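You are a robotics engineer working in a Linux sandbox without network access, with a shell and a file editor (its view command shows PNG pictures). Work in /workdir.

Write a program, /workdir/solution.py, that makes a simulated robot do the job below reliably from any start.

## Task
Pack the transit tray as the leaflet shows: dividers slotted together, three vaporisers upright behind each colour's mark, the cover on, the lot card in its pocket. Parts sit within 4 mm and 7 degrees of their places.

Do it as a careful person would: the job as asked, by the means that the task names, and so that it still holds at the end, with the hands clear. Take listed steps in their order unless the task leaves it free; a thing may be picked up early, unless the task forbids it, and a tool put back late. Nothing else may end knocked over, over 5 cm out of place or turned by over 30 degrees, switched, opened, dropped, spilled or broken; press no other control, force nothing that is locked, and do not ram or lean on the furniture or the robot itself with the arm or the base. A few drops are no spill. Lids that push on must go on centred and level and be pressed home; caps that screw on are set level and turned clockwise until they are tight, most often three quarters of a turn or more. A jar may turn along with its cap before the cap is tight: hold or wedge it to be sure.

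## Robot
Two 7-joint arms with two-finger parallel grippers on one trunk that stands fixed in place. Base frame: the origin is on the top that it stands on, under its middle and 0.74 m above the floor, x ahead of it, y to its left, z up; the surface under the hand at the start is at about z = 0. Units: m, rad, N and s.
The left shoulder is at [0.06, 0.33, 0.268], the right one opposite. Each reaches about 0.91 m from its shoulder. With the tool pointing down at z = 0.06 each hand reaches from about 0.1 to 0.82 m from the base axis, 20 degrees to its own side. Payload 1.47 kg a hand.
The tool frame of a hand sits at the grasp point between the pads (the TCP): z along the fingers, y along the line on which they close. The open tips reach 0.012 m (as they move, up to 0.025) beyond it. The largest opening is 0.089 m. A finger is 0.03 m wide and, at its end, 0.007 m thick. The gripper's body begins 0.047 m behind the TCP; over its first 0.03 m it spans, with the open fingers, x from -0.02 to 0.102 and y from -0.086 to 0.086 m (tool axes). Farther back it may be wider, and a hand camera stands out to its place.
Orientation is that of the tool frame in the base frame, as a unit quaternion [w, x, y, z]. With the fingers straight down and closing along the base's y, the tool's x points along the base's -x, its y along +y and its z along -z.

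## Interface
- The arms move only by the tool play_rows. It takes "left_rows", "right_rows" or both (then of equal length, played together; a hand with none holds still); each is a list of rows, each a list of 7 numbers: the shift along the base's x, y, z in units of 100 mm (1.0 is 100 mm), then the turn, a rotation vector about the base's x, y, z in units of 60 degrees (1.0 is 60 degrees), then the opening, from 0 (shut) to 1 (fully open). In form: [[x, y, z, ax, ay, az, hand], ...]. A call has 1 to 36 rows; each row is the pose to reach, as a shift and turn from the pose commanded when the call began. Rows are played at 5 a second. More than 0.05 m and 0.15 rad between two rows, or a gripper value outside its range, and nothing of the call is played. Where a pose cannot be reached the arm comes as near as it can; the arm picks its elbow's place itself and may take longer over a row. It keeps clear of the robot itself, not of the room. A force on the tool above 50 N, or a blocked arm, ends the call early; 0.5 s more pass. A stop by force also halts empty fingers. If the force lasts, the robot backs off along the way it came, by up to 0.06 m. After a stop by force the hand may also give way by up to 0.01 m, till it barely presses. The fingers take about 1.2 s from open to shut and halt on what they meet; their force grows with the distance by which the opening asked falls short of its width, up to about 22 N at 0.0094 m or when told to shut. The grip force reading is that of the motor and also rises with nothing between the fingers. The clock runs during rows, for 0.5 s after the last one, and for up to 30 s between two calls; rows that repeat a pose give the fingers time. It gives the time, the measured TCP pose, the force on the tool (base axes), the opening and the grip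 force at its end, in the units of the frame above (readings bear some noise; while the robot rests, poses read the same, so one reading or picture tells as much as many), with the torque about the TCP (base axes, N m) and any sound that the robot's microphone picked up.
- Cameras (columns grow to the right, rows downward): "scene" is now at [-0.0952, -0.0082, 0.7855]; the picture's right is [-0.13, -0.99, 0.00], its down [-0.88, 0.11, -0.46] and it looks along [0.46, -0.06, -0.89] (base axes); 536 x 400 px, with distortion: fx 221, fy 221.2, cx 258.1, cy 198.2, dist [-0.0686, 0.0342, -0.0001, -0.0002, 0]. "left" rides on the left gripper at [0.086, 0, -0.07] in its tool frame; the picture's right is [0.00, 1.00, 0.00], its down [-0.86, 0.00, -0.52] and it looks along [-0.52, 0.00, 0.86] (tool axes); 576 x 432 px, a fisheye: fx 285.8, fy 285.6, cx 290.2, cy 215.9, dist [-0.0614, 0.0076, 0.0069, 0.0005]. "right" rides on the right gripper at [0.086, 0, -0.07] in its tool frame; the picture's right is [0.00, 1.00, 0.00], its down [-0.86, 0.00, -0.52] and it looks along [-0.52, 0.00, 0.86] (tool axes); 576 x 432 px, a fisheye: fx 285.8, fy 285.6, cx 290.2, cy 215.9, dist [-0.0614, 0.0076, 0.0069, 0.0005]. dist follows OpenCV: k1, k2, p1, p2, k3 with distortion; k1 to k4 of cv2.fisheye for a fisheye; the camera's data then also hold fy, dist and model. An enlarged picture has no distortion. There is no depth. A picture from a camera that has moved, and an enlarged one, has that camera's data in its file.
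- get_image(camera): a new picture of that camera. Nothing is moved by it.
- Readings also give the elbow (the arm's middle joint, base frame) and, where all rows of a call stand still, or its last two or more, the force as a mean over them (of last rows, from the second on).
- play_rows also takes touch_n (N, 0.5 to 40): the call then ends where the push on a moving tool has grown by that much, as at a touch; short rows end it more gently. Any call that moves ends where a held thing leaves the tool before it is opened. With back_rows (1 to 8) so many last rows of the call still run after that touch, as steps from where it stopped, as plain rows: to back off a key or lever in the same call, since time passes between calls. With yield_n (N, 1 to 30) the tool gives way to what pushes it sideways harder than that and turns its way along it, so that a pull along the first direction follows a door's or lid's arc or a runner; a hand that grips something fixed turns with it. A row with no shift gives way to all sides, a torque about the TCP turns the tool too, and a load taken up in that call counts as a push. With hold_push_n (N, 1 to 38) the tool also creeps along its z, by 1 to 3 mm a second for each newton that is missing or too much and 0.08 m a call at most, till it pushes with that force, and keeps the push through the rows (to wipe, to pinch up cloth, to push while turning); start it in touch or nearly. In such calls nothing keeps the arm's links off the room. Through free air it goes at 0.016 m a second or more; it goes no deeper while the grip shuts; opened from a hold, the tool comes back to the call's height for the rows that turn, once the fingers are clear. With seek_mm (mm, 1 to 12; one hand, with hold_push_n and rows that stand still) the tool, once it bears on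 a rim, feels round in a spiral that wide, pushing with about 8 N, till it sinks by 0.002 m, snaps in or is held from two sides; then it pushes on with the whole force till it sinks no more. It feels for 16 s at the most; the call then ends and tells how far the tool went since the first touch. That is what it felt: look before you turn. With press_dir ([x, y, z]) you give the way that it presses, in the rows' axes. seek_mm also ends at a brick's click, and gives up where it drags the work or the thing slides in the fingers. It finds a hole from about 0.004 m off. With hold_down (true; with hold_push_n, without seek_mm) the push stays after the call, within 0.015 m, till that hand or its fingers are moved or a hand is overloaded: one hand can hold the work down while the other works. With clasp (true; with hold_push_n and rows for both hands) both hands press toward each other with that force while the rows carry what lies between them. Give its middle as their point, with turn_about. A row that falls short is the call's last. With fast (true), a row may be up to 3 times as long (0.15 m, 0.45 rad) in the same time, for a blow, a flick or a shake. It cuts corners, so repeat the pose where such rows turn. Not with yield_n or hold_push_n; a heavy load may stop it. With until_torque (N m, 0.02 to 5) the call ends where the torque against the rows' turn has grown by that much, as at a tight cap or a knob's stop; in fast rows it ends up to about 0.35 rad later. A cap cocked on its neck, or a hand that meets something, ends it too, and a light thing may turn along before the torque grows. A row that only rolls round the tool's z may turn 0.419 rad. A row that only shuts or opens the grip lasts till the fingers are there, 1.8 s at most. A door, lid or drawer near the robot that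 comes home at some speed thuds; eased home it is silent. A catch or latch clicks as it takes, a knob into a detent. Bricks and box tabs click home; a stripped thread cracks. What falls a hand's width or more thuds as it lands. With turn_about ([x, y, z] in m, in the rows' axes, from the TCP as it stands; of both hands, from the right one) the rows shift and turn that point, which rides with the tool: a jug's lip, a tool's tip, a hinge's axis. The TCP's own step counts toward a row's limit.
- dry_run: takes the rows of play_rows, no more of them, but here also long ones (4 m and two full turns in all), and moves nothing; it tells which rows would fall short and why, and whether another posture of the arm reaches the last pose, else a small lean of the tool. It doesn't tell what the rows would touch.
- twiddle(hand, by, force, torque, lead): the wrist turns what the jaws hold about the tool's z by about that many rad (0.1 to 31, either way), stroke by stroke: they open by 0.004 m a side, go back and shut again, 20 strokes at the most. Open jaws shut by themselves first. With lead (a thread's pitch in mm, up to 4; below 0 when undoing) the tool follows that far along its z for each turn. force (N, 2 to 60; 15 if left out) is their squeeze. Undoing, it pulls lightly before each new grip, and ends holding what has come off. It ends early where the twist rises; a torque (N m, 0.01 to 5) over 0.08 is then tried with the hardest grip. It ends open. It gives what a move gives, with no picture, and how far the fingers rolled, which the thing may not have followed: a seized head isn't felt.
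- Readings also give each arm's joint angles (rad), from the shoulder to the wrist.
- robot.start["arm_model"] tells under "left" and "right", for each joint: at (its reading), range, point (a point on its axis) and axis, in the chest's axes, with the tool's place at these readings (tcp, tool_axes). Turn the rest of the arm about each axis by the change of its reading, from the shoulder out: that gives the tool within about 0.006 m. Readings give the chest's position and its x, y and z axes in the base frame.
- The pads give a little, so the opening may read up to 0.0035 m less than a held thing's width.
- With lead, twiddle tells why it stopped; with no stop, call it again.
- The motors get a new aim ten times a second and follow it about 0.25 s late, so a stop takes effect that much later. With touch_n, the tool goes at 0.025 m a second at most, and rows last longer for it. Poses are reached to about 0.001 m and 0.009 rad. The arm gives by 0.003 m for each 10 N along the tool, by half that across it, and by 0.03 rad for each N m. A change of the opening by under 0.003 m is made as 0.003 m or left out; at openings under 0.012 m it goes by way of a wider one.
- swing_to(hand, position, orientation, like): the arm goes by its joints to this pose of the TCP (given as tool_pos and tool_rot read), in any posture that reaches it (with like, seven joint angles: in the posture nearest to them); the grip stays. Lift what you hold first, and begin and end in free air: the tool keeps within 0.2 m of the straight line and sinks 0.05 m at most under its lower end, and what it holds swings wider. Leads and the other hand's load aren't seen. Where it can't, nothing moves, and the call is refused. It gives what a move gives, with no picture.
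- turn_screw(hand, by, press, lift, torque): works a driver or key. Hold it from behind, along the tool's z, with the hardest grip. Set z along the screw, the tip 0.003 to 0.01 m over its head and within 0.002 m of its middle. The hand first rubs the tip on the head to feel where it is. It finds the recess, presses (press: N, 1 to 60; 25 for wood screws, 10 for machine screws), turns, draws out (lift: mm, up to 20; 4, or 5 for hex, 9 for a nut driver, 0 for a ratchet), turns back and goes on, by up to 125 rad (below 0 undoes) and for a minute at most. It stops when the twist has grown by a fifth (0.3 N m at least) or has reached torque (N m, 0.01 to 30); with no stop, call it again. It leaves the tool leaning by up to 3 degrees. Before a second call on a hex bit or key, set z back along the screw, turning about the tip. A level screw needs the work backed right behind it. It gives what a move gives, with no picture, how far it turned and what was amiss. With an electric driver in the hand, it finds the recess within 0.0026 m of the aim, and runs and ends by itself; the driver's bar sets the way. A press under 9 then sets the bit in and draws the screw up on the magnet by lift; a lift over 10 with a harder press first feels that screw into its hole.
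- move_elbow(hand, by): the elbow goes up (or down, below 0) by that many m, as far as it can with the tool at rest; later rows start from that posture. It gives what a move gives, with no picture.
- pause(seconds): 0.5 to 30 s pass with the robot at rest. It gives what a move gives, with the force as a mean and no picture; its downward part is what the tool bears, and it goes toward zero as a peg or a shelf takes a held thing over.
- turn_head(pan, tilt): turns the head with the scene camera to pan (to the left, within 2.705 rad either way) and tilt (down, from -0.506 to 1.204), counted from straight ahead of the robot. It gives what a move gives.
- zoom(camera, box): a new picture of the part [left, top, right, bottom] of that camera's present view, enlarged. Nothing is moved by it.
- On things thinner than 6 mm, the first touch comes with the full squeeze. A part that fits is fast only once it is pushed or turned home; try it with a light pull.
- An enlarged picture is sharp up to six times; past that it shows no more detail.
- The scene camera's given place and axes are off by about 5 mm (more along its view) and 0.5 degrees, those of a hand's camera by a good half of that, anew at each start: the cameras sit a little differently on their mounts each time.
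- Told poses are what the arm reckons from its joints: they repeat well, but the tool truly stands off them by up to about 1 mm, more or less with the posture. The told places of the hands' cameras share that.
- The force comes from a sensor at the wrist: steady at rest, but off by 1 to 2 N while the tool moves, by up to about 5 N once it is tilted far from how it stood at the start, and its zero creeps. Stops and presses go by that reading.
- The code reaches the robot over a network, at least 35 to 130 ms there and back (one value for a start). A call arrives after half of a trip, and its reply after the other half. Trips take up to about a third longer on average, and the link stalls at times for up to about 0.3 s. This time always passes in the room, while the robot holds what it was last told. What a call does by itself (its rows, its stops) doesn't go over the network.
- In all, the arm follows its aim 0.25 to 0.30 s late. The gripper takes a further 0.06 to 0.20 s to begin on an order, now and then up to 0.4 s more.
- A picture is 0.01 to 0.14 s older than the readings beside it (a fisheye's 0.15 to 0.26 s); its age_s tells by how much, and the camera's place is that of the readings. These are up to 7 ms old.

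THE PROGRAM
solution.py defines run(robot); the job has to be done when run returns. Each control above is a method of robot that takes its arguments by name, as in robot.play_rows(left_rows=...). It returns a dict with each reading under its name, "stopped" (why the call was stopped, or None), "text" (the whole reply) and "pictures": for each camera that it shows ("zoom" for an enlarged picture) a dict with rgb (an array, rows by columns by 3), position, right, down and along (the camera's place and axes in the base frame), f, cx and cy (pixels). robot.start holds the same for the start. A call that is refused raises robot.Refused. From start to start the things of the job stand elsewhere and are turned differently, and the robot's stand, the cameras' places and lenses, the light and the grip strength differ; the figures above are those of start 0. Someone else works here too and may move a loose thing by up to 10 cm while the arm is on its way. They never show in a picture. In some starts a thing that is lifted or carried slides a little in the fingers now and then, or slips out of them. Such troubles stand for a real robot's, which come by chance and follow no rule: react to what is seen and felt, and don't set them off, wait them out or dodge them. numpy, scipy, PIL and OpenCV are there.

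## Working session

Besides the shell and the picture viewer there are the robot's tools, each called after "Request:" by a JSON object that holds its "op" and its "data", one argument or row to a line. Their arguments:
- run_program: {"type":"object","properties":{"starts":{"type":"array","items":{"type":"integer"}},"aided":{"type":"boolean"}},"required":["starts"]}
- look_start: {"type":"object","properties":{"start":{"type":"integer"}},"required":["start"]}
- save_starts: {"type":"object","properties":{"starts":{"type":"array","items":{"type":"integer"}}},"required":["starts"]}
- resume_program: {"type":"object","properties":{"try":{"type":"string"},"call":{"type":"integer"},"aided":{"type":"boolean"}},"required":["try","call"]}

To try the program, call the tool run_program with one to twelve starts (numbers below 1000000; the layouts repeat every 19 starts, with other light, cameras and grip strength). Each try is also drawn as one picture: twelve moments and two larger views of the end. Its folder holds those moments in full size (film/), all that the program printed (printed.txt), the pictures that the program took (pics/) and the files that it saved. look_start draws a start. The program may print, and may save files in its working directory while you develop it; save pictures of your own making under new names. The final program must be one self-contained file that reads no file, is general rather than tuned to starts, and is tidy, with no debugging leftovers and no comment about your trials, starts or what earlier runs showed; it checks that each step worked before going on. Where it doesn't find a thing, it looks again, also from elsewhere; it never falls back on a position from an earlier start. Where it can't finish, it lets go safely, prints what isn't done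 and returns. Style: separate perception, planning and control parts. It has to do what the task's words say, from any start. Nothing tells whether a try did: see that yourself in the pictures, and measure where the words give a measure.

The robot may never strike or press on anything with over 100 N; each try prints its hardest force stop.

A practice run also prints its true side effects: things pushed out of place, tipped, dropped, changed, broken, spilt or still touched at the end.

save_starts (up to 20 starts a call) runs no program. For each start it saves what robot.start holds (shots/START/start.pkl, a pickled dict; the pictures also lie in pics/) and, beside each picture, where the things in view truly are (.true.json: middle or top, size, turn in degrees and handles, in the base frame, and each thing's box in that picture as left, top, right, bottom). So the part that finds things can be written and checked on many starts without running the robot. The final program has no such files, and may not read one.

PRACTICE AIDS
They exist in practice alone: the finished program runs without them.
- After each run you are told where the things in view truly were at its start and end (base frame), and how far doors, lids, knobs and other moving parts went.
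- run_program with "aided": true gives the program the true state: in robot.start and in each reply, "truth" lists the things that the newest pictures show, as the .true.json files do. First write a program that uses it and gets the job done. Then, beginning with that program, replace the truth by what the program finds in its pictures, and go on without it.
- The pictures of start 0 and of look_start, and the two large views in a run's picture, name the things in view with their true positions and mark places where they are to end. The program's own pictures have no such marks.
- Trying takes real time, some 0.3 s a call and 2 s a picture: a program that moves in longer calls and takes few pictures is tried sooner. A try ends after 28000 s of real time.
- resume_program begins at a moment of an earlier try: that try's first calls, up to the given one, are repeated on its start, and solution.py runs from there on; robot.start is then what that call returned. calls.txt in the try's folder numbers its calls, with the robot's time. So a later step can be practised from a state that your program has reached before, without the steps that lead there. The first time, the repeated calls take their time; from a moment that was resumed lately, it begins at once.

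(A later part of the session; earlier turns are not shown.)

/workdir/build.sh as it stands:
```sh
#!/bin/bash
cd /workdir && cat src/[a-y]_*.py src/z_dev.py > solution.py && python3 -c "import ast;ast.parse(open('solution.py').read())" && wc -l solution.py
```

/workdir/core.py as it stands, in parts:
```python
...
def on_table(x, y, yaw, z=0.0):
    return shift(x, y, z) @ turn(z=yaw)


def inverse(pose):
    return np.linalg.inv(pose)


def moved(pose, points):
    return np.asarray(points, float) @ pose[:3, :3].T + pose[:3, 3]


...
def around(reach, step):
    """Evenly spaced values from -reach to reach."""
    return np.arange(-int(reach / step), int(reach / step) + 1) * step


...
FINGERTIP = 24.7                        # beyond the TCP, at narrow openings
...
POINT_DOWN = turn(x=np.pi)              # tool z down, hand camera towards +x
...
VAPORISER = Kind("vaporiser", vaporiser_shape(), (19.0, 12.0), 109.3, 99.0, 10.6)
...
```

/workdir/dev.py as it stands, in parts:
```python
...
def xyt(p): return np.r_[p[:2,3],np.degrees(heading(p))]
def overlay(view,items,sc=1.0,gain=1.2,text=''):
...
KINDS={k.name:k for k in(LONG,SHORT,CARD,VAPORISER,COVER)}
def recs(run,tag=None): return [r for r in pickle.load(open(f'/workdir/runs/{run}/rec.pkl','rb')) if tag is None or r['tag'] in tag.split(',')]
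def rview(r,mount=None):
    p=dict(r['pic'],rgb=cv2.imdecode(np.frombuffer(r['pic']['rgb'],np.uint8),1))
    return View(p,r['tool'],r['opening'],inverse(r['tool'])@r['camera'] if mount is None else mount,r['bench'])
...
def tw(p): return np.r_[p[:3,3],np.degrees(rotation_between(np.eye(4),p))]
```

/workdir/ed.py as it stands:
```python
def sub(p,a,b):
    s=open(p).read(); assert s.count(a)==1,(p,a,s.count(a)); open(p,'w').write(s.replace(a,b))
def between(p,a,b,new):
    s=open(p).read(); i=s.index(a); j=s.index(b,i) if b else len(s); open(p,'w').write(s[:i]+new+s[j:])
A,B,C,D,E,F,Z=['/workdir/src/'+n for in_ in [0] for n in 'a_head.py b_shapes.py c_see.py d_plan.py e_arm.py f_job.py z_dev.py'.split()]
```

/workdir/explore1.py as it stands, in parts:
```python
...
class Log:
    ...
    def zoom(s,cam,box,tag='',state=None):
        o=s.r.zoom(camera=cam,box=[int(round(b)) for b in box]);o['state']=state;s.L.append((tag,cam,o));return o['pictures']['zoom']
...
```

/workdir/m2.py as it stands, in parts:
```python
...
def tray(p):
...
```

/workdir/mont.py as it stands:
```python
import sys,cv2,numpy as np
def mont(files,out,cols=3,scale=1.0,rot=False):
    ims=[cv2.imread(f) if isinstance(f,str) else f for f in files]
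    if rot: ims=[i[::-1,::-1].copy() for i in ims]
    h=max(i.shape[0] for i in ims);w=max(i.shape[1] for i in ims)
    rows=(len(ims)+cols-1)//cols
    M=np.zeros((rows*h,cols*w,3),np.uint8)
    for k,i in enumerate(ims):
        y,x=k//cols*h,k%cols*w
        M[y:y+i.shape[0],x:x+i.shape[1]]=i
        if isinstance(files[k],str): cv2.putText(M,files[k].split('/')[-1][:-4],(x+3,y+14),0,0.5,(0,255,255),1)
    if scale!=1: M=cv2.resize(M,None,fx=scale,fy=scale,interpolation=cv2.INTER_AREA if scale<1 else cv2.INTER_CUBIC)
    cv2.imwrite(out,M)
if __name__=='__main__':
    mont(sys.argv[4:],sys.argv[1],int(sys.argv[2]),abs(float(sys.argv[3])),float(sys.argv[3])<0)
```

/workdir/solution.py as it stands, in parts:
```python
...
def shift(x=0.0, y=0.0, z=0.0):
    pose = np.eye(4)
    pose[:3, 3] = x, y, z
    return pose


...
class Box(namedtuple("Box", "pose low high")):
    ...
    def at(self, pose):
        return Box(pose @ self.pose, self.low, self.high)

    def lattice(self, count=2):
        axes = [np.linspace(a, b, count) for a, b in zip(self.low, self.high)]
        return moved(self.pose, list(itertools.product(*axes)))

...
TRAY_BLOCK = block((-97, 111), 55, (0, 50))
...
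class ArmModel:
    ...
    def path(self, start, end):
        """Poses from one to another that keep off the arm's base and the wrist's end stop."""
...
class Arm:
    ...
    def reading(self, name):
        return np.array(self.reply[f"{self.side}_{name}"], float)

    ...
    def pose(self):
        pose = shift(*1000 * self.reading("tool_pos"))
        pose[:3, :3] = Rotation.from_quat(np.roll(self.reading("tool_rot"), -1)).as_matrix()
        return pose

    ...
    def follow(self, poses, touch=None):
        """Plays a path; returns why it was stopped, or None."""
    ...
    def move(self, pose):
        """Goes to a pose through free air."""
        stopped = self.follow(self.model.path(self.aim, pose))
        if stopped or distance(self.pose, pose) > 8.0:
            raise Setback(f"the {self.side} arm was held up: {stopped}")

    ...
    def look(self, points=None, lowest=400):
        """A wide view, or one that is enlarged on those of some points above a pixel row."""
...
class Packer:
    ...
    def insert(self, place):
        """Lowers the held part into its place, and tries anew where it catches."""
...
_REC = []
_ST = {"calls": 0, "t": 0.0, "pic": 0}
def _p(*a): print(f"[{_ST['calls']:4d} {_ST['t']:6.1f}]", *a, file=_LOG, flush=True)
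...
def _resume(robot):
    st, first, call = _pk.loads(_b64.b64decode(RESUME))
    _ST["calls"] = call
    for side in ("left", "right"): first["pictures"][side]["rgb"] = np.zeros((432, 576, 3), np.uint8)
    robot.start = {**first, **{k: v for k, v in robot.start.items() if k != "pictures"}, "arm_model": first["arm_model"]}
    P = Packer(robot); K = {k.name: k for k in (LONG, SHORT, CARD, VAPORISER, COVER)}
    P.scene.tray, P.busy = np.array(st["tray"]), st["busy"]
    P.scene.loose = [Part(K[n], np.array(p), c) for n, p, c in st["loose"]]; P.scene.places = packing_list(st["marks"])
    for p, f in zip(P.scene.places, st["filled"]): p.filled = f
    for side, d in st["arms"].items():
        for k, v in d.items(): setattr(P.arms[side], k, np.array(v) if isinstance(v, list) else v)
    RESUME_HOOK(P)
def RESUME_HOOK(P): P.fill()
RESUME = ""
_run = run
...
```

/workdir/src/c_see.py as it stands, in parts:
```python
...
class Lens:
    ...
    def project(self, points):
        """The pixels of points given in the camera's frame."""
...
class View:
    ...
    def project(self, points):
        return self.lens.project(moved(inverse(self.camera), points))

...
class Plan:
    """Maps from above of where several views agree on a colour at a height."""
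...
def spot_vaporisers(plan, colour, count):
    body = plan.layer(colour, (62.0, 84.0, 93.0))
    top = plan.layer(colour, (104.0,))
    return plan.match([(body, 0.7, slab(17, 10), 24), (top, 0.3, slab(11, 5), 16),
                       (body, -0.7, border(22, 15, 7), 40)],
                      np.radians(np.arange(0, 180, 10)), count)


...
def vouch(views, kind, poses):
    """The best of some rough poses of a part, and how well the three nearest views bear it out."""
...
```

View /workdir/v/a.png

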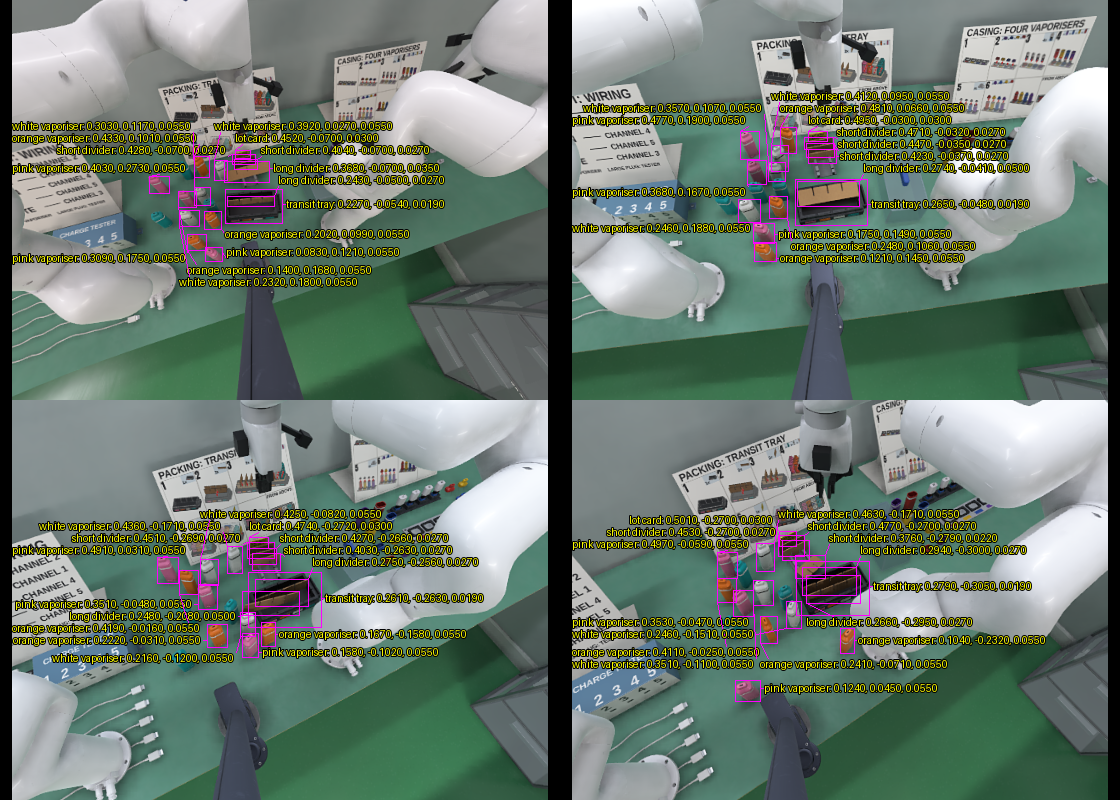

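```bash
cd /workdir && python3 mont.py v/a.png 3 1 runs/010_start19/o0114_sight*.jpg runs/010_start19/o0120_sight*.jpg runs/010_start19/o0126_sight*.jpg  runs/010_start19/o0211_sight*.jpg runs/010_start19/o0217_conf*.jpg runs/010_start19/o0103_exam*.jpg; for s in 20 21 22 23 25 26 28 36; do echo -n "$s: "; grep "lowered\|=====" runs/010_start$s/log.txt | awk '/=====/{printf "| %s ",substr($(NF-1),1,1); next} {for(i=1;i<=NF;i++) if($i=="lowered") printf "%s ",$(i+2)}'; echo; done
```

```text
20: | l 0.7 | l 
21: | l 0.5 | l 0.7 | s -0.1 | s -0.1 | s -0.1 | p 0.4 | p 0.5 | p 0.4 | o 0.2 | o 0.9 | o 0.5 | w 0.3 | w 4.8 0.4 | w 
22: | l 0.3 | l 0.3 | s 2.3 | s 17.7 16.7 18.4 17.2 19.1 -0.0 | s 0.1 | p 0.7 | p 0.4 | p 0.6 | o 0.3 | o 0.7 | o 0.6 | w 0.6 | w 0.5 | w 0.6 | t 0.3 | t 1.0 | t -0.7 | = 
23: | l 3.1 2.7 3.0 20.7 3.8 3.4 3.1 1.3 | l 20.7 1.3 | s 0.3 | s 0.8 | s 3.9 4.1 3.9 25.9 3.9 25.8 25.3 24.6 -0.2 | p 0.6 | p 1.0 | p 0.3 | o 0.4 | o 0.5 | o 46.3 46.3 46.4 0.6 | w 0.4 | w 0.4 | w 0.6 | t 0.3 | t 0.6 | t 0.6 | = 
25: | l 1.0 | l 26.8 16.8 24.1 16.3 10.5 10.2 10.1 10.3 16.6 16.4 16.5 9.8 7.7 8.4 8.9 8.7 6.5 6.6 6.4 6.3 5.8 0.7 | s 21.6 21.6 21.3 20.7 20.9 21.1 21.2 19.2 14.4 19.3 17.9 14.1 18.7 18.2 17.9 18.3 18.2 18.8 19.2 18.2 35.7 18.8 21.0 18.0 18.0 14.0 20.9 18.6 19.0 35.8 19.0 18.1 
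26: | l 0.7 | l 
28: | l 0.1 | l 20.5 17.2 8.4 5.0 4.9 4.6 7.3 10.2 0.4 | s 8.9 0.5 | s -0.0 | s -0.0 | p 0.8 | p 0.5 | p 0.6 | o 0.4 | o 0.3 | o 0.4 | w 0.8 | w 1.3 | w 0.7 | t 0.6 | t 0.6 | t 0.4 | = 
36: | l 28.4 25.8 16.7 16.7 16.2 16.3 0.9 | l 0.8 | s 5.3 29.9 
```

View /workdir/v/a.png

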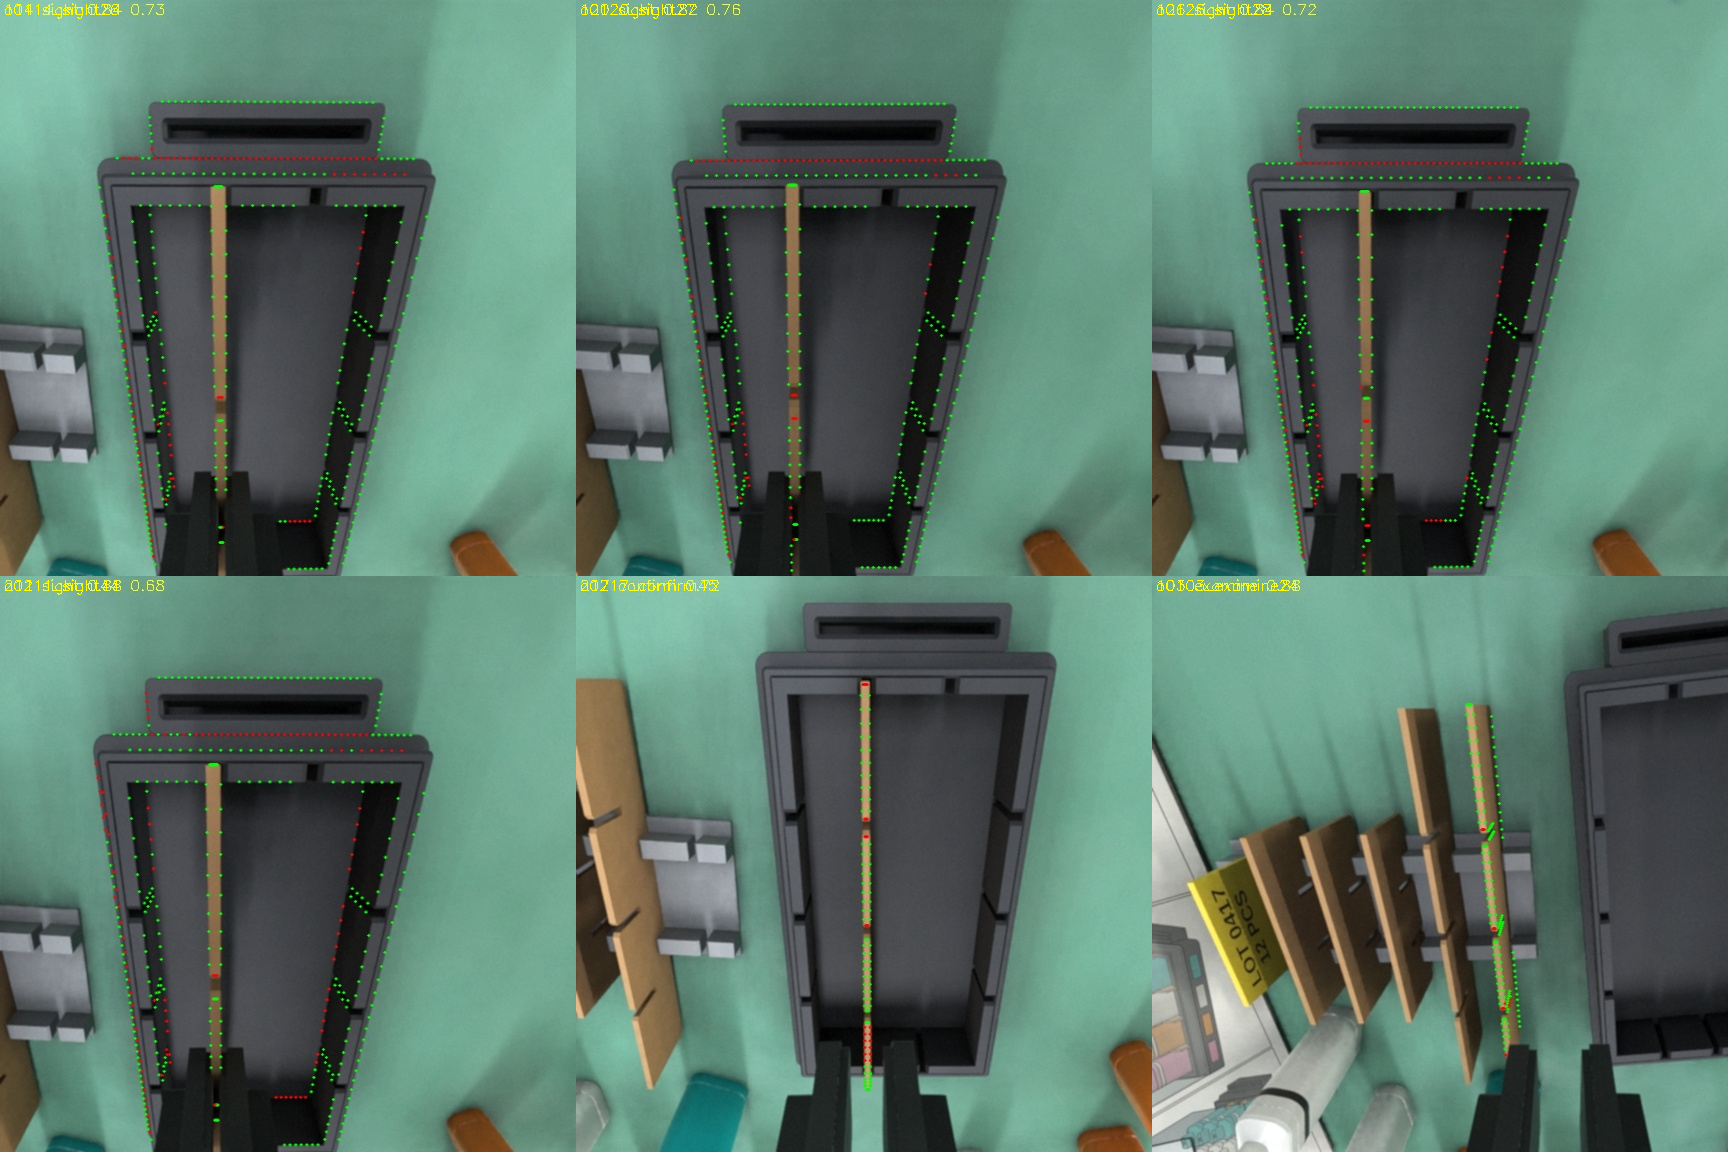

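```bash
cd /workdir && cat > resume.py <<'EOF'
"""usage: resume.py RUN (pK | CALL) [hook.py] -> builds solution.py to resume at place K or at a call"""
import sys,pickle,base64,subprocess,numpy as np,os
run,k=sys.argv[1],sys.argv[2];R=pickle.load(open(f'runs/{run}/rec.pkl','rb'))
first=[r for r in R if r['tag']=='first'][0]['start']
if k[0]=='p': r=[r for r in R if r['tag']=='state' and sum(r['state']['filled'])==int(k[1:])][0];call=r['call']
else:
    call=int(k);r=[r for r in R if 'state' in r and r['call']<=call][-1]
    for d in r['state']['arms'].values(): d.pop('aim')
def plain(x):
    if isinstance(x,dict): return {a:plain(b) for a,b in x.items()}
    if isinstance(x,(list,tuple)): return [plain(a) for a in x]
    return x.tolist() if isinstance(x,(np.ndarray,np.generic)) else x
subprocess.run('./build.sh');s=open('solution.py').read()
s=s.replace('RESUME = ""','RESUME = "%s"'%base64.b64encode(pickle.dumps((plain(r['state']),plain(first),call))).decode())
if len(sys.argv)>3: s+='\n'+open(sys.argv[3]).read()
open('solution.py','w').write(s);print('resume at call',call)
EOF
python3 - <<'EOF'
import sys; sys.path.insert(0,'/workdir')
from ed import *
sub(Z,'''    _ST["calls"] = call
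''','''    _ST["calls"] = call
    _REC.append(dict(tag="first", start={**first, "pictures": {k: dict(v) for k, v in first["pictures"].items()}}))
''')
sub(Z,'''def RESUME_HOOK(P)''','''def _snap(P, name, point, half=45):
    """zoomed head camera picture round a point"""
    robot = P.arms["left"].robot
    if "scene" not in _ST: _ST["scene"] = robot.get_image(camera="scene")["pictures"]["scene"]
    p = _ST["scene"]; d = np.array(point) / 1e3 - p["position"]
    u, v = p["cx"] + p["f"] * (d @ p["right"]) / (d @ p["along"]), p["cy"] + p["f"] * (d @ p["down"]) / (d @ p["along"])
    im = robot.zoom(camera="scene", box=[int(u - half), int(v - half * .75), int(u + half), int(v + half * .75)])["pictures"]["zoom"]["rgb"]
    cv2.imwrite(f"x{_ST['calls']:04d}_{name}.jpg", im[:, :, ::-1])
def RESUME_HOOK(P)''')
EOF
cat > h1.py <<'EOF'
def RESUME_HOOK(P):
    arm=P.arms['right'];c=P.scene.tray[:3,3]+(0,0,30)
    _p(arm.pose[:3,3],arm.reading('force'),arm.reading('wrist_torque')*100)
    _snap(P,'jam',c)
    cv2.imwrite('x_hand0.jpg',arm.look(TRAY_BLOCK.at(P.scene.tray).lattice()).rgb[:,:,::-1])
    for k in range(4):
        arm.move(shift(z=7)@arm.aim);arm.reply=arm.robot.pause(seconds=0.5)
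        _p(arm.pose[:3,3],arm.reading('force'),arm.reading('wrist_torque')*100)
        _snap(P,'up',c)
    base=arm.aim
    for k in range(14):
        arm.follow([shift(z=-2)@arm.aim]);arm.reply=arm.robot.pause(seconds=0.5)
        _p(arm.pose[:3,3],arm.reading('force'),arm.reading('wrist_torque')*100)
        if k%4==3:_snap(P,'down',c)
EOF
python3 resume.py 010_start19 122 h1.py
```

```text
1619 solution.py
resume at call 122
```

Request:
{"op": "resume_program", "data": {
  "try": "010_start19",
  "call": 122
}}

```text
start 19: the program ran to its end; ended at 258 s after 47 calls; force stops 0; side effects: long divider is still touched; picture: runs/011_start19/film.png
truly, at the start (base frame, m): transit tray middle [0.286, -0.068, 0.019], turned -86.0 degrees; long divider middle [0.379, -0.056, 0.027], turned -91.0 degrees; long divider middle [0.403, -0.057, 0.027], turned -91.0 degrees; short divider middle [0.427, -0.057, 0.027], turned -91.0 degrees; short divider middle [0.451, -0.057, 0.027], turned -91.0 degrees; short divider middle [0.475, -0.057, 0.027], turned -91.0 degrees; lot card middle [0.499, -0.058, 0.03], turned -91.0 degrees; pink vaporiser middle [0.5, 0.184, 0.055], turned -63.0 degrees; pink vaporiser middle [0.354, 0.175, 0.055], turned -67.0 degrees; pink vaporiser middle [0.12, 0.176, 0.055], turned -114.0 degrees; orange vaporiser middle [0.431, 0.159, 0.055], turned -120.0 degrees; orange vaporiser middle [0.13, 0.044, 0.055], turned -59.0 degrees; orange vaporiser middle [0.127, 0.111, 0.055], turned 14.0 degrees; white vaporiser middle [0.217, 0.146, 0.055], turned -90.0 degrees; white vaporiser middle [0.492, 0.028, 0.055], turned -108.0 degrees; white vaporiser middle [0.473, 0.094, 0.055], turned -88.0 degrees
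truly, at the end (base frame, m): transit tray middle [0.286, -0.068, 0.019], turned -86.0 degrees; long divider middle [0.3, -0.057, 0.044], turned -86.0 degrees; long divider middle [0.403, -0.057, 0.027], turned -91.0 degrees; short divider middle [0.427, -0.057, 0.027], turned -91.0 degrees; short divider middle [0.451, -0.057, 0.027], turned -91.0 degrees; short divider middle [0.475, -0.057, 0.027], turned -91.0 degrees; lot card middle [0.499, -0.058, 0.03], turned -91.0 degrees; pink vaporiser middle [0.5, 0.184, 0.055], turned -63.0 degrees; pink vaporiser middle [0.354, 0.175, 0.055], turned -67.0 degrees; pink vaporiser middle [0.12, 0.176, 0.055], turned -114.0 degrees; orange vaporiser middle [0.431, 0.159, 0.055], turned -120.0 degrees; orange vaporiser middle [0.13, 0.044, 0.055], turned -59.0 degrees; orange vaporiser middle [0.127, 0.111, 0.055], turned 14.0 degrees; white vaporiser middle [0.217, 0.146, 0.055], turned -90.0 degrees; white vaporiser middle [0.492, 0.028, 0.055], turned -108.0 degrees; white vaporiser middle [0.473, 0.094, 0.055], turned -88.0 degrees
```

```bash
cd /workdir; cat runs/011_start19/log.txt; python3 mont.py v/a.png 3 0.9 runs/011_start19/x0*.jpg runs/011_start19/x_hand0.jpg
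```

```text
[ 122    0.0] [299.5 -59.9  77.3] [-0.1 -0.9  1.1] [0. 9. 3.]
[ 128  224.5] [299.3 -59.2  84.6] [ 0.2 -0.4 -0.4] [5. 3. 1.]
[ 131  226.7] [299.1 -59.3  91.2] [-0.1 -0.2 -0.3] [ 3. -1.  0.]
[ 134  228.8] [299.  -59.4  98.2] [ 0.2 -0.4 -0.1] [4. 3. 2.]
[ 137  231.0] [299.7 -59.1 105.4] [-0.2 -0.1 -0.4] [ 0. -3.  1.]
[ 140  233.0] [299.7 -59.  103.3] [-0.2 -0.5 -0.4] [ 6. -4.  2.]
[ 142  234.9] [299.9 -58.9 101.6] [ 0.1 -0.5  0. ] [7. 3. 2.]
[ 144  236.8] [299.7 -58.9  99.4] [ 0.  -0.2 -0.1] [3. 1. 3.]
[ 146  238.7] [299.8 -59.1  97.2] [-0.2  0.  -0.1] [-1. -2.  1.]
[ 149  240.6] [299.8 -58.8  95.1] [ 0.4 -0.4  0. ] [5. 6. 2.]
[ 151  242.5] [299.9 -58.9  93.1] [ 0.1 -0.6  0.1] [9. 1. 2.]
[ 153  244.4] [299.9 -58.9  91.2] [ 0.2 -0.4 -0.1] [5. 3. 1.]
[ 155  246.3] [300.  -59.   90.2] [ 0.  -0.5  0.1] [5. 0. 3.]
[ 158  248.2] [299.7 -58.9  88. ] [ 0.1  0.  -0.6] [0. 0. 2.]
[ 160  250.1] [299.5 -58.7  85.6] [ 0.1 -0.6 -0.3] [8. 2. 3.]
[ 162  252.0] [299.4 -58.8  83.3] [ 0.1 -0.5 -0.2] [6. 3. 3.]
[ 164  253.9] [299.7 -58.8  81. ] [ 0.  -0.3 -0.2] [3. 0. 3.]
[ 167  255.9] [299.7 -58.9  79. ] [ 0.  -0.5  0.1] [ 5. -2.  3.]
[ 169  257.8] [299.5 -58.9  77.9] [-0.1 -0.1 -0.1] [ 0. -1.  2.]
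[ 169  257.8] end; real 73 s
```

View /workdir/v/a.png

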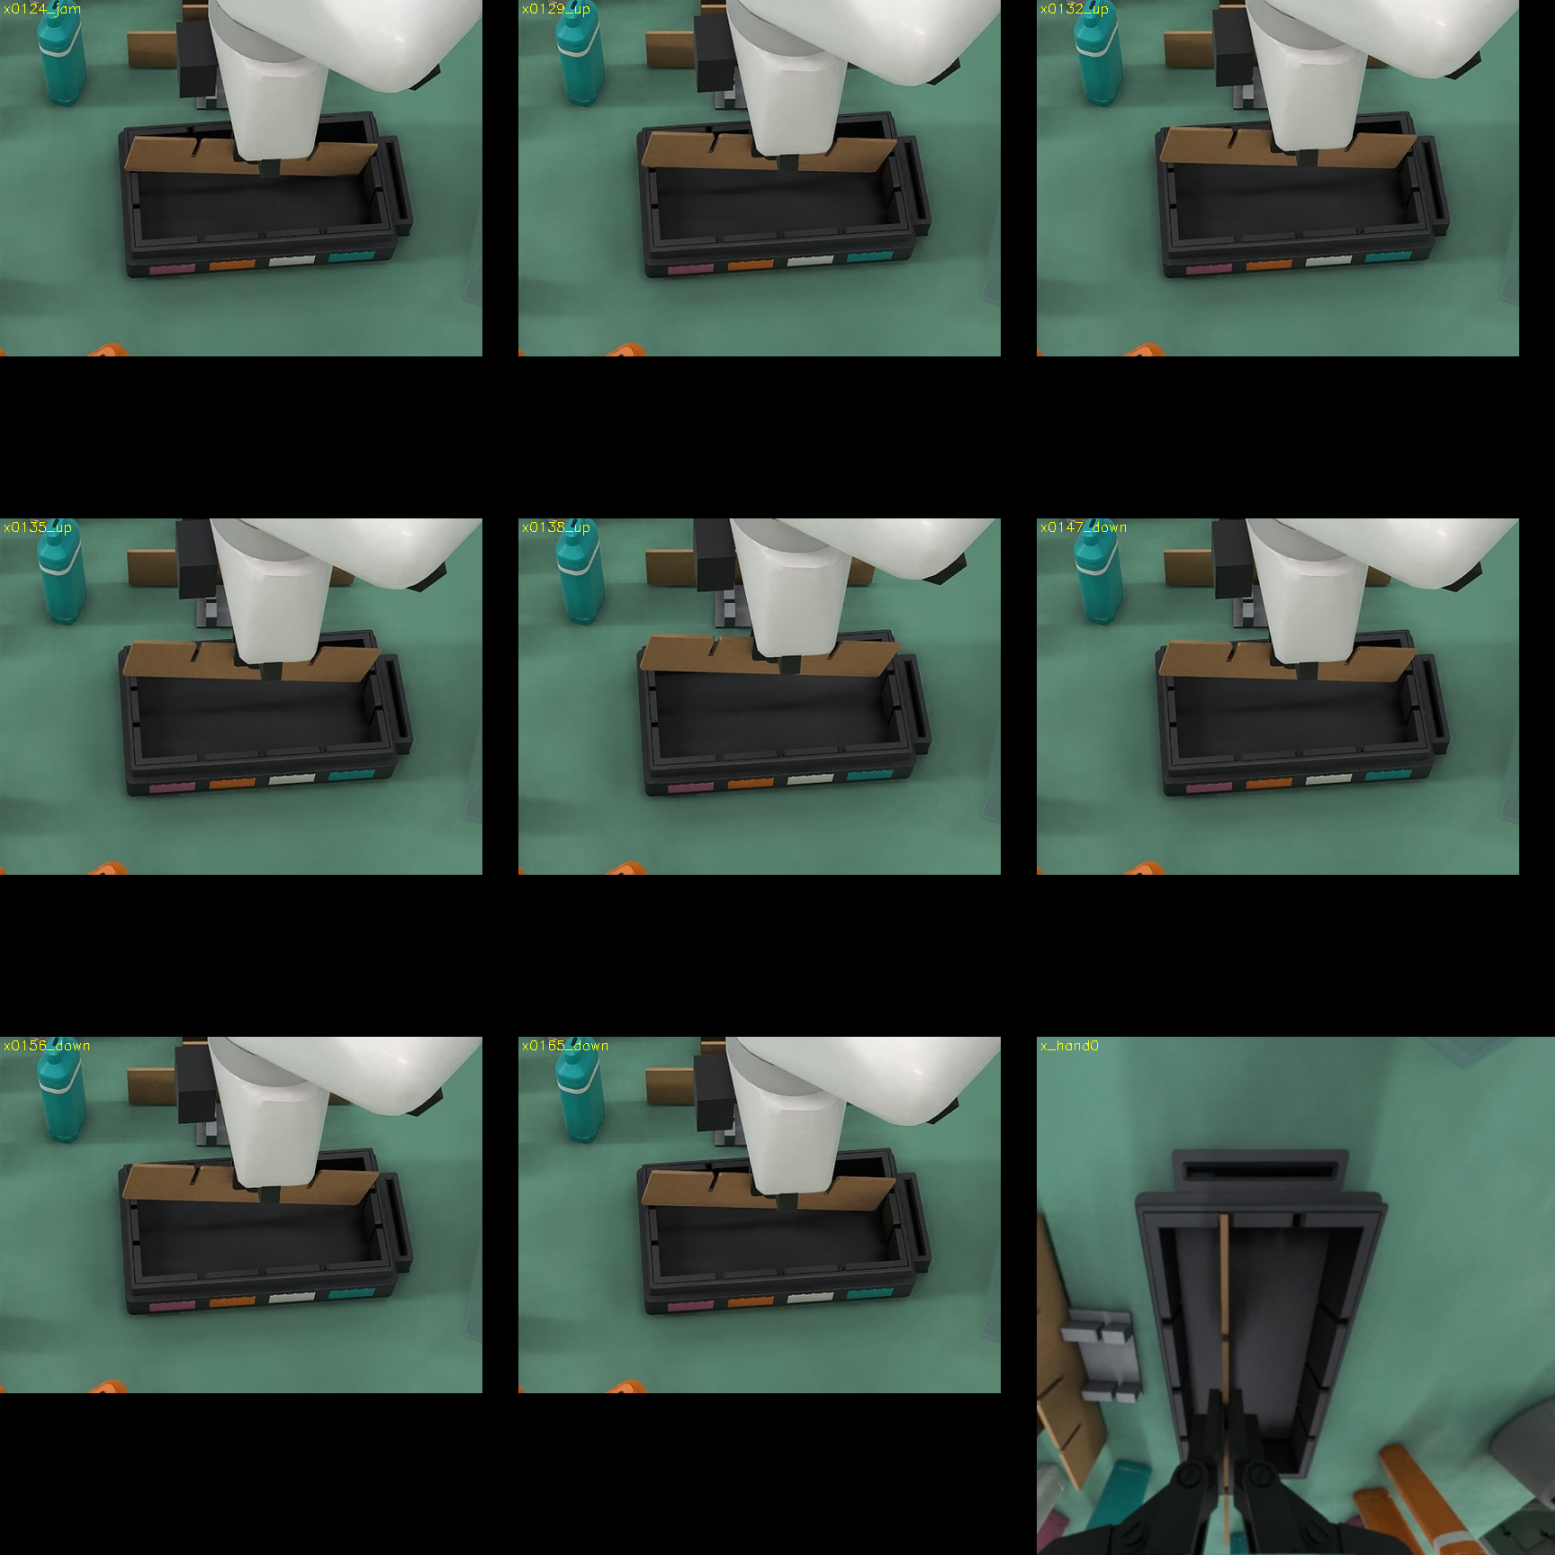

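```bash
cd /workdir && sed -n 1,14p runs/010_start32/log.txt | cut -c1-150; echo; sed -n 22,32p runs/010_start20/log.txt | cut -c1-130; echo; sed -n 2,16p runs/010_start23/log.txt | cut -c1-130;  grep -h "calibrate" runs/010_start2[238]/log.txt | cut -c1-140; echo; grep -h "examine" runs/010*/log.txt | awk '{q=$NF; if (q<0.75) print}' | cut -c1-120; grep -h "REFUSED\|refused" runs/010*/log.txt | cut -c15-150 | sort | uniq -c
```

```text
[  29   35.3] survey 8 tray [ 237.5 -245.   -88. ] l(373,-280) l(397,-276) s(421,-272) s(444,-268) s(468,-264) l(492,-260) c(210,-482) p(359,-28) p(51
[  30   49.4] REFUSED swing_to it found no way there; nothing moved
[  30   49.4] REFUSED swing_to it found no way there; nothing moved
[  32   52.7] REFUSED swing_to it found no way there; nothing moved
[  32   52.7] REFUSED swing_to it found no way there; nothing moved
[  32   52.7] REFUSED swing_to it found no way there; nothing moved
[  43   67.9] SETBACK the tray can't be seen from enough sides
[  72  113.9] survey 8 tray [ 237.5 -245.   -88. ] l(373,-280) l(397,-276) s(421,-272) s(444,-268) s(468,-264) l(492,-260) c(210,-482) p(359,-28) p(51
[  73  127.0] REFUSED swing_to it found no way there; nothing moved
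[  73  127.0] REFUSED swing_to it found no way there; nothing moved
[  75  130.4] REFUSED swing_to it found no way there; nothing moved
[  75  130.4] REFUSED swing_to it found no way there; nothing moved
[  75  130.4] REFUSED swing_to it found no way there; nothing moved
[  86  145.7] SETBACK the tray can't be seen from enough sides

[ 131  211.9] STOP play_rows stopped in row 5 (left hand): the held thing left the tool; the commanded pose is now the measured on
[ 131  211.9] SETBACK the left arm was held up: stopped in row 5 (left hand): the held thing left the tool; the commanded pose is 
[ 132  213.9] REFUSED swing_to it found no way there; nothing moved
[ 132  213.9] SETBACK the left arm can't get out of the way
[ 160  248.0] survey 8 tray [ 228.5  -47.5 -100.9] l(357,-69) s(381,-68) s(405,-68) s(429,-67) l(453,-66) c(242,-312) p(310,175) p
[ 164  266.4] route left cost 0.0 w 2.6 grasp [357.  -69.2 -88. ] tilt 0 
[ 167  269.5] examine  long divider [351.4 -70.1 -89.7] moved [-5.6 -0.9 -1.7] q 0.33
[ 167  269.5] SETBACK it is not where it was
[ 168  272.0] end; real 643 s

[  53   83.4] calibrate left 4 mount [-0.5 -2.2 -7.  -0.3 -0.2 -0.1] tray [228.6 -35.9 -93. ] q 0.73
[  53   83.4] marks ['pink', 'orange', 'white', 'teal'] 0.9981665
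[  53   83.4] ===== long divider
[  58   92.9] route left cost 0.0 w 2.6 grasp [325.  -52.1 -88. ] tilt 0 
[  61   97.7] examine  long divider [326.8 -49.7 -89.2] moved [ 1.7  2.4 -1.2] q 0.85
[  64  107.4] gripped 2.3 23.3 [ 0.   0.1 -0.2]
[  68  113.5] sight hold [ 2.7 -0.1  2.3  0.  -1.3 -0. ] q 0.95 tray [ 0.5 -0.2  0. ] q 0.65
[  72  121.9] sight hold [ 0.2  0.   0.1 -0.  -0.1 -0. ] q 0.95 tray [ 0.1  0.4 -0.1] q 0.69
[  74  128.5] lowered True 3.1 [ 0.  -0.1  0.5] 2.3 dither 0 0
[  78  133.3] sight hold [ 0.1  0.   0.1 -0.  -0.  -0. ] q 0.80 tray [-2.3 -0.4  0.2] q 0.73
[  80  139.7] lowered True 2.7 [-0.2 -0.1  1. ] 2.3 dither 0 0
[  84  144.7] sight hold [ 0.2  0.   0.1 -0.  -0.1 -0. ] q 0.87 tray [-2.1 -0.5  0. ] q 0.67
[  86  151.2] lowered True 3.0 [-0.5  0.8  1.8] 2.3 dither 0.6 0.4
[  90  156.0] sight hold [ 0.  -0.   0.1 -0.  -0.  -0. ] q 0.83 tray [-1.3 -0.   0.1] q 0.74
[  92  161.3] lowered True 20.7 [ 0.1 -0.3  0.6] 2.3 dither -0.6 -0.4
[  55   81.4] calibrate left 4 mount [ 0.   0.1 -8.4 -0.4  0.3 -0.2] tray [ 237.5 -114.2   59.6] q 0.64
[ 510  989.3] calibrate right 4 mount [ -2.6   1.2 -17.1   0.2  -0.1  -0. ] tray [ 235.9 -113.4   59.4] q 0.41
[ 563 1077.3] calibrate right 4 mount [-1.3  1.4 -8.2  0.8 -0.2 -0.1] tray [ 240.  -114.7   59.5] q 0.27
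[ 616 1161.3] calibrate right 4 mount [ -4.1  -0.8 -11.7   0.3  -0.2  -0. ] tray [ 236.8 -113.7   59.4] q 0.21
[ 669 1246.3] calibrate right 4 mount [ -3.   -0.3 -12.2   0.4  -0.1  -0. ] tray [ 236.8 -113.5   59.5] q 0.27
[  53   83.4] calibrate left 4 mount [-0.5 -2.2 -7.  -0.3 -0.2 -0.1] tray [228.6 -35.9 -93. ] q 0.73
[ 634 1203.9] calibrate right 4 mount [-1.1  1.  -5.3 -0.  -0.1 -0. ] tray [227.5 -25.7 -92.9] q 0.38
[ 687 1289.4] calibrate right 4 mount [ -1.3   0.1 -11.4  -0.   -0.1  -0. ] tray [227.5 -29.  -92.8] q 0.26
[ 740 1376.8] calibrate right 4 mount [-1.  -1.1 -5.5  0.  -0.   0. ] tray [227.8 -23.5 -93. ] q 0.28
[ 793 1464.4] calibrate right 4 mount [-0.5 -0.3 -1.  -0.  -0.   0. ] tray [227.5 -25.4 -92.9] q 0.24
[  53   84.0] calibrate left 4 mount [ 1.2 -3.1 -2.9  0.1 -0.1 -0.1] tray [224.5 -73.4 -99.1] q 0.64
[ 577 1150.1] calibrate right 4 mount [ 0.6  0.4 -7.1  0.1 -0.  -0. ] tray [224.2 -75.9 -99.6] q 0.31
[ 630 1241.6] calibrate right 4 mount [ -0.3  -1.4 -10.6   0.2  -0.   -0. ] tray [224.4 -72.6 -99. ] q 0.37
[ 683 1330.9] calibrate right 4 mount [ -1.   -1.  -10.7   0.3  -0.    0. ] tray [224.  -73.8 -99. ] q 0.43
[ 736 1421.7] calibrate right 4 mount [ -0.9  -0.7 -15.5   0.1  -0.1  -0. ] tray [224.3 -73.4 -99. ] q 0.42

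[ 167  269.5] examine  long divider [351.4 -70.1 -89.7] moved [-5.6 -0.9 -1.7] q 0.33
[ 185  296.8] examine  long divider [ 382.  -244.5  -96.9] moved [-0.2 13.  -0.9] q 0.59
[ 282  451.1] examine  long divider [ 380.6 -260.9  -96.6] moved [-1.7 -3.4 -0.6] q 0.58
[ 128  237.6] examine  long divider [396.2 -33.  -84.6] moved [-3.6  9.6 -0.6] q 0.17
[ 164  308.9] examine  long divider [395.8 -31.6 -83.3] moved [-4.  10.9  0.7] q 0.15
[ 200  377.1] examine  long divider [396.2 -31.7 -84. ] moved [-3.5 10.8 -0. ] q 0.15
[ 206  327.3] examine  short divider [ 394.5 -256.9  133.9] moved [ 1.4  3.  -6.1] q 0.29
[ 242  384.3] examine  short divider [ 369.  -294.8  -44.7] moved [ 4.7  0.3 -4.7] q 0.31
     21 REFUSED swing_to it found no way there; nothing moved
      1 refused left cost 0.0 w 10.6 grasp [366.2 170.4 -72.2] tilt 0 left hand would fall short: row 6, 7, 8 (row 6: the arm would meet the oth
      1 refused left cost 0.3 w 10.6 grasp [ 447.5  268.8 -119.8] tilt 0 left hand would fall short: row 7, 8, 9 (row 7: the arm would meet the 
      1 refused left cost 0.8 w 10.6 grasp [ 202.1  242.5 -131.9] tilt 0 left hand would fall short: row 7, 8 (row 7: the arm would meet the oth
      1 refused left cost 0.8 w 10.6 grasp [202.1 242.5  48.1] tilt 0 left hand would fall short: row 10, 11 (row 10: the arm would meet the oth
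```

```bash
cd /workdir && cat > t16.py <<'EOF'
from dev import *
R=recs('010_start21','survey')
for i in range(0,32,8):
    V=[rview(r) for r in R[i:i+8]];P=Plan(V);print(R[i]['call'],np.round([v.bench for v in V])[:,1])
    for k,(sc,p) in enumerate(spot_vaporisers(P,'white',60)):
        if np.hypot(p[0,3]-472,p[1,3]+8)<20: print('  rank',k,'%.2f'%sc,xyt(p),vouch(V,VAPORISER,[on_table(*p[:2,3],y) for y in around(1.5,.21)]).quality)
    if i==16: mont.mont([V[j].rgb[:,:,::-1].copy() for j in(3,4)],'v/a.png',2)
EOF
python3 t16.py; grep -h "sight" runs/010*/log.txt | python3 -c "
import sys,re
for l in sys.stdin:
    v=[float(x) for x in re.findall(r'-?\d+\.\d*',l.split('hold')[1])]
    if max(map(abs,v[:3]))>1.8 or abs(v[4])>1.5 or v[6]<0.55 or v[10]<0.55: print(l.rstrip()[:130])" | head -40
```

```text
30 [130. 131. 124. 123. 122. 126. 140. 135.]
  rank 39 0.46 [472.5 -12.5 140. ] 0.7935657702559348
120 [125. 138. 129. 114. 118. 137. 138. 120.]
  rank 47 0.44 [470. -10. 140.] 0.7879679117254409
314 [127. 122. 137. 132. 127. 137. 134. 126.]
  rank 47 0.44 [470. -10. 140.] 0.7891615389563998
474 [137. 137. 137. 128. 136. 129. 137. 134.]
  rank 47 0.44 [470. -10. 140.] 0.7928770055103969
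[ 286  535.6] sight hold [ 1.1 -0.  -7.7 -0.  -0.2  0. ] q 0.93 tray [ 0.6  0.2 -0. ] q 0.64
[ 290  542.5] sight hold [-1.3 -0.1  3.5 -0.  -0.4 -0. ] q 0.90 tray [-0.1 -0.  -0.1] q 0.62
[ 487  921.6] sight hold [ 2.2  0.7  1.2  0.4 -1.8 -0.1] q 0.70 tray [ 0.   0.3 -0. ] q 0.57
[ 508  948.9] sight hold [ 1.9  0.4 -0.   0.2 -1.1 -0. ] q 0.77 tray [ 0.1 -0.   0. ] q 0.63
[ 697 1292.8] sight hold [-0.1 -0.1  0.2 -0.  -0.1 -0. ] q 0.88 tray [0.1 0.1 0.1] q 0.53
[ 719 1339.5] sight hold [0.5 0.  0.4 0.  0.1 0. ] q 0.53 tray [0.5 0.  0.4] q 0.57
[ 217  371.7] sight hold [ 0.4  0.  -7.9  0.  -1.5  0.1] q 0.89 tray [-0.3 -0.2  0.2] q 0.63
[ 439  759.2] sight hold [ 0.2  0.3 -4.5  0.1 -0.  -0. ] q 0.92 tray [-0. -0.  0.] q 0.73
[ 124  217.0] sight hold [ 0.8  0.   3.4 -0.   1.2 -0. ] q 0.91 tray [-0.1 -0.4  0.1] q 0.77
[ 478  930.9] sight hold [ 0.1  0.1 -2.   0.1  0.6 -0. ] q 0.80 tray [-0.2  0.2  0.3] q 0.83
[  68  113.5] sight hold [ 2.7 -0.1  2.3  0.  -1.3 -0. ] q 0.95 tray [ 0.5 -0.2  0. ] q 0.65
[  96  166.1] sight hold [-4.7  0.   1.3 -0.   7.8  0. ] q 0.91 tray [-0.1  0.1 -0. ] q 0.68
[ 114  200.1] sight hold [ 1.6  0.  -1.8  0.  -2.2  0. ] q 0.94 tray [ 0.   0.2 -0.1] q 0.72
[ 135  238.0] sight hold [ 7.9 -0.1  4.6  0.  -5.9 -0. ] q 0.89 tray [-0.2 -0.2 -0. ] q 0.70
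[ 145  255.6] sight hold [-9.8 -0.  -2.  -0.   9.  -0. ] q 0.93 tray [ 0.  -0.2 -0. ] q 0.68
[ 224  421.5] sight hold [-0.7 -0.2  0.   0.   0.   0.1] q 0.87 tray [-0.8  1.   0.1] q 0.53
[ 228  428.5] sight hold [1.5 0.1 5.4 0.  1.2 0. ] q 0.91 tray [ 0.1 -0.1  0. ] q 0.59
[ 321  620.2] sight hold [-0.6 -0.2  0.   0.   0.   0.1] q 0.78 tray [ 0.   0.2 -0. ] q 0.54
[ 111  180.0] sight hold [-5.7  0.   0.1  0.   8.1 -0. ] q 0.91 tray [ 0.1 -0.1 -0.1] q 0.71
[ 123  195.3] sight hold [ 0.8 -0.1 -5.7  0.   3.3  0.1] q 0.83 tray [-0.4 -0.2 -0. ] q 0.75
[ 214  340.8] sight hold [-10.6  -0.   -5.2   0.    8.2   0. ] q 0.80 tray [-0.3  0.2 -0. ] q 0.73
[ 220  349.1] sight hold [-4.3 -0.1 -1.1  0.   5.8  0.1] q 0.83 tray [ 0.2 -0.3 -0. ] q 0.71
[ 289  464.3] sight hold [ 10.   -0.2  -1.5   0.  -10.7   0.1] q 0.70 tray [ 0.3  0.  -0. ] q 0.67
[ 311  496.8] sight hold [-2.8  0.1 -1.   0.  10.1 -0. ] q 0.61 tray [-0. -0.  0.] q 0.68
[ 317  505.4] sight hold [-10.2  -0.1   0.2   0.   13.8  -0. ] q 0.64 tray [ 0.   0.2 -0. ] q 0.68
[ 323  514.1] sight hold [-11.6  -0.   -4.6  -0.    9.   -0. ] q 0.61 tray [-0.3 -0.1 -0. ] q 0.71
[ 103  185.9] sight hold [10.4  0.   1.9  0.  -7.9  0. ] q 0.85 tray [-0.1 -0.3 -0. ] q 0.84
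[ 109  196.3] sight hold [ -0.5   0.1 -12.1  -0.   -3.4  -0.1] q 0.86 tray [-0.2  0.1 -0. ] q 0.77
[ 133  241.5] sight hold [-12.3   0.1   4.1  -0.1  13.2  -0. ] q 0.79 tray [-0.   0.2 -0. ] q 0.80
[ 139  252.7] sight hold [ 13.6   0.1   5.2   0.1 -10.3  -0.1] q 0.78 tray [0.3 0.1 0.1] q 0.85
[ 109  170.2] sight hold [-7.   0.   1.8  0.  11.6 -0. ] q 0.97 tray [-0.   0.1 -0.1] q 0.82
[ 155  242.4] sight hold [  0.7  -0.5 -11.1  -0.   10.1   0.1] q 0.88 tray [-0.1  0.   0.1] q 0.84
[ 165  260.1] sight hold [ 2.3 -0.   4.9  0.   3.9  0. ] q 0.84 tray [ 0.1 -0.1  0.1] q 0.83
```

```bash
cd /workdir && cat > t17.py <<'EOF'
from dev import *
ims=[]
for run,calls in (('010_start19',(257,286,290)),('010_start21',(217,)),('010_start36',(155,159))):
    for r in recs(run,'sight'):
        if r['call'] in calls:
            v=rview(r);K=KINDS[r['kind']];P=v.tool@r['part'][0]
            c=v.project(moved(P,[[40,0,30]]))[0];sc=3
            im=overlay(v,[],sc=sc,gain=1.5);o=overlay(v,[(K.shape,P,[])],sc=sc,gain=1.5)
            u,w=(c*sc).astype(int);cr=lambda a:cv2.copyMakeBorder(a,400,400,400,400,0)[w+400-250:w+400+450,u+400-55:u+400+55]
            ims.append(np.hstack([cr(im),cr(o)]));print(run,r['call'],tw(inverse(shift(z=K.grip_z+FINGERTIP)@POINT_DOWN@r['part'][0]).T.T if 0 else shift(z=K.grip_z+FINGERTIP)@POINT_DOWN@r['part'][0]))
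cv2.imwrite('v/a.png',np.hstack(ims))
EOF
python3 t17.py
```

```text
010_start19 257 [-0.35 -0.06 -0.    0.02  0.04  0.08]
010_start19 286 [  -1.12    0.01   -7.73   -0.31    0.03 -179.96]
010_start19 290 [   0.19    0.06   -4.18   -0.89    0.02 -179.97]
010_start21 217 [ 0.35  0.02 -7.87  0.05 -1.54  0.07]
010_start36 155 [  0.68  -0.48 -11.12  -0.    10.14   0.08]
010_start36 159 [  0.8   -0.37 -11.12  -0.    10.1    0.05]
```

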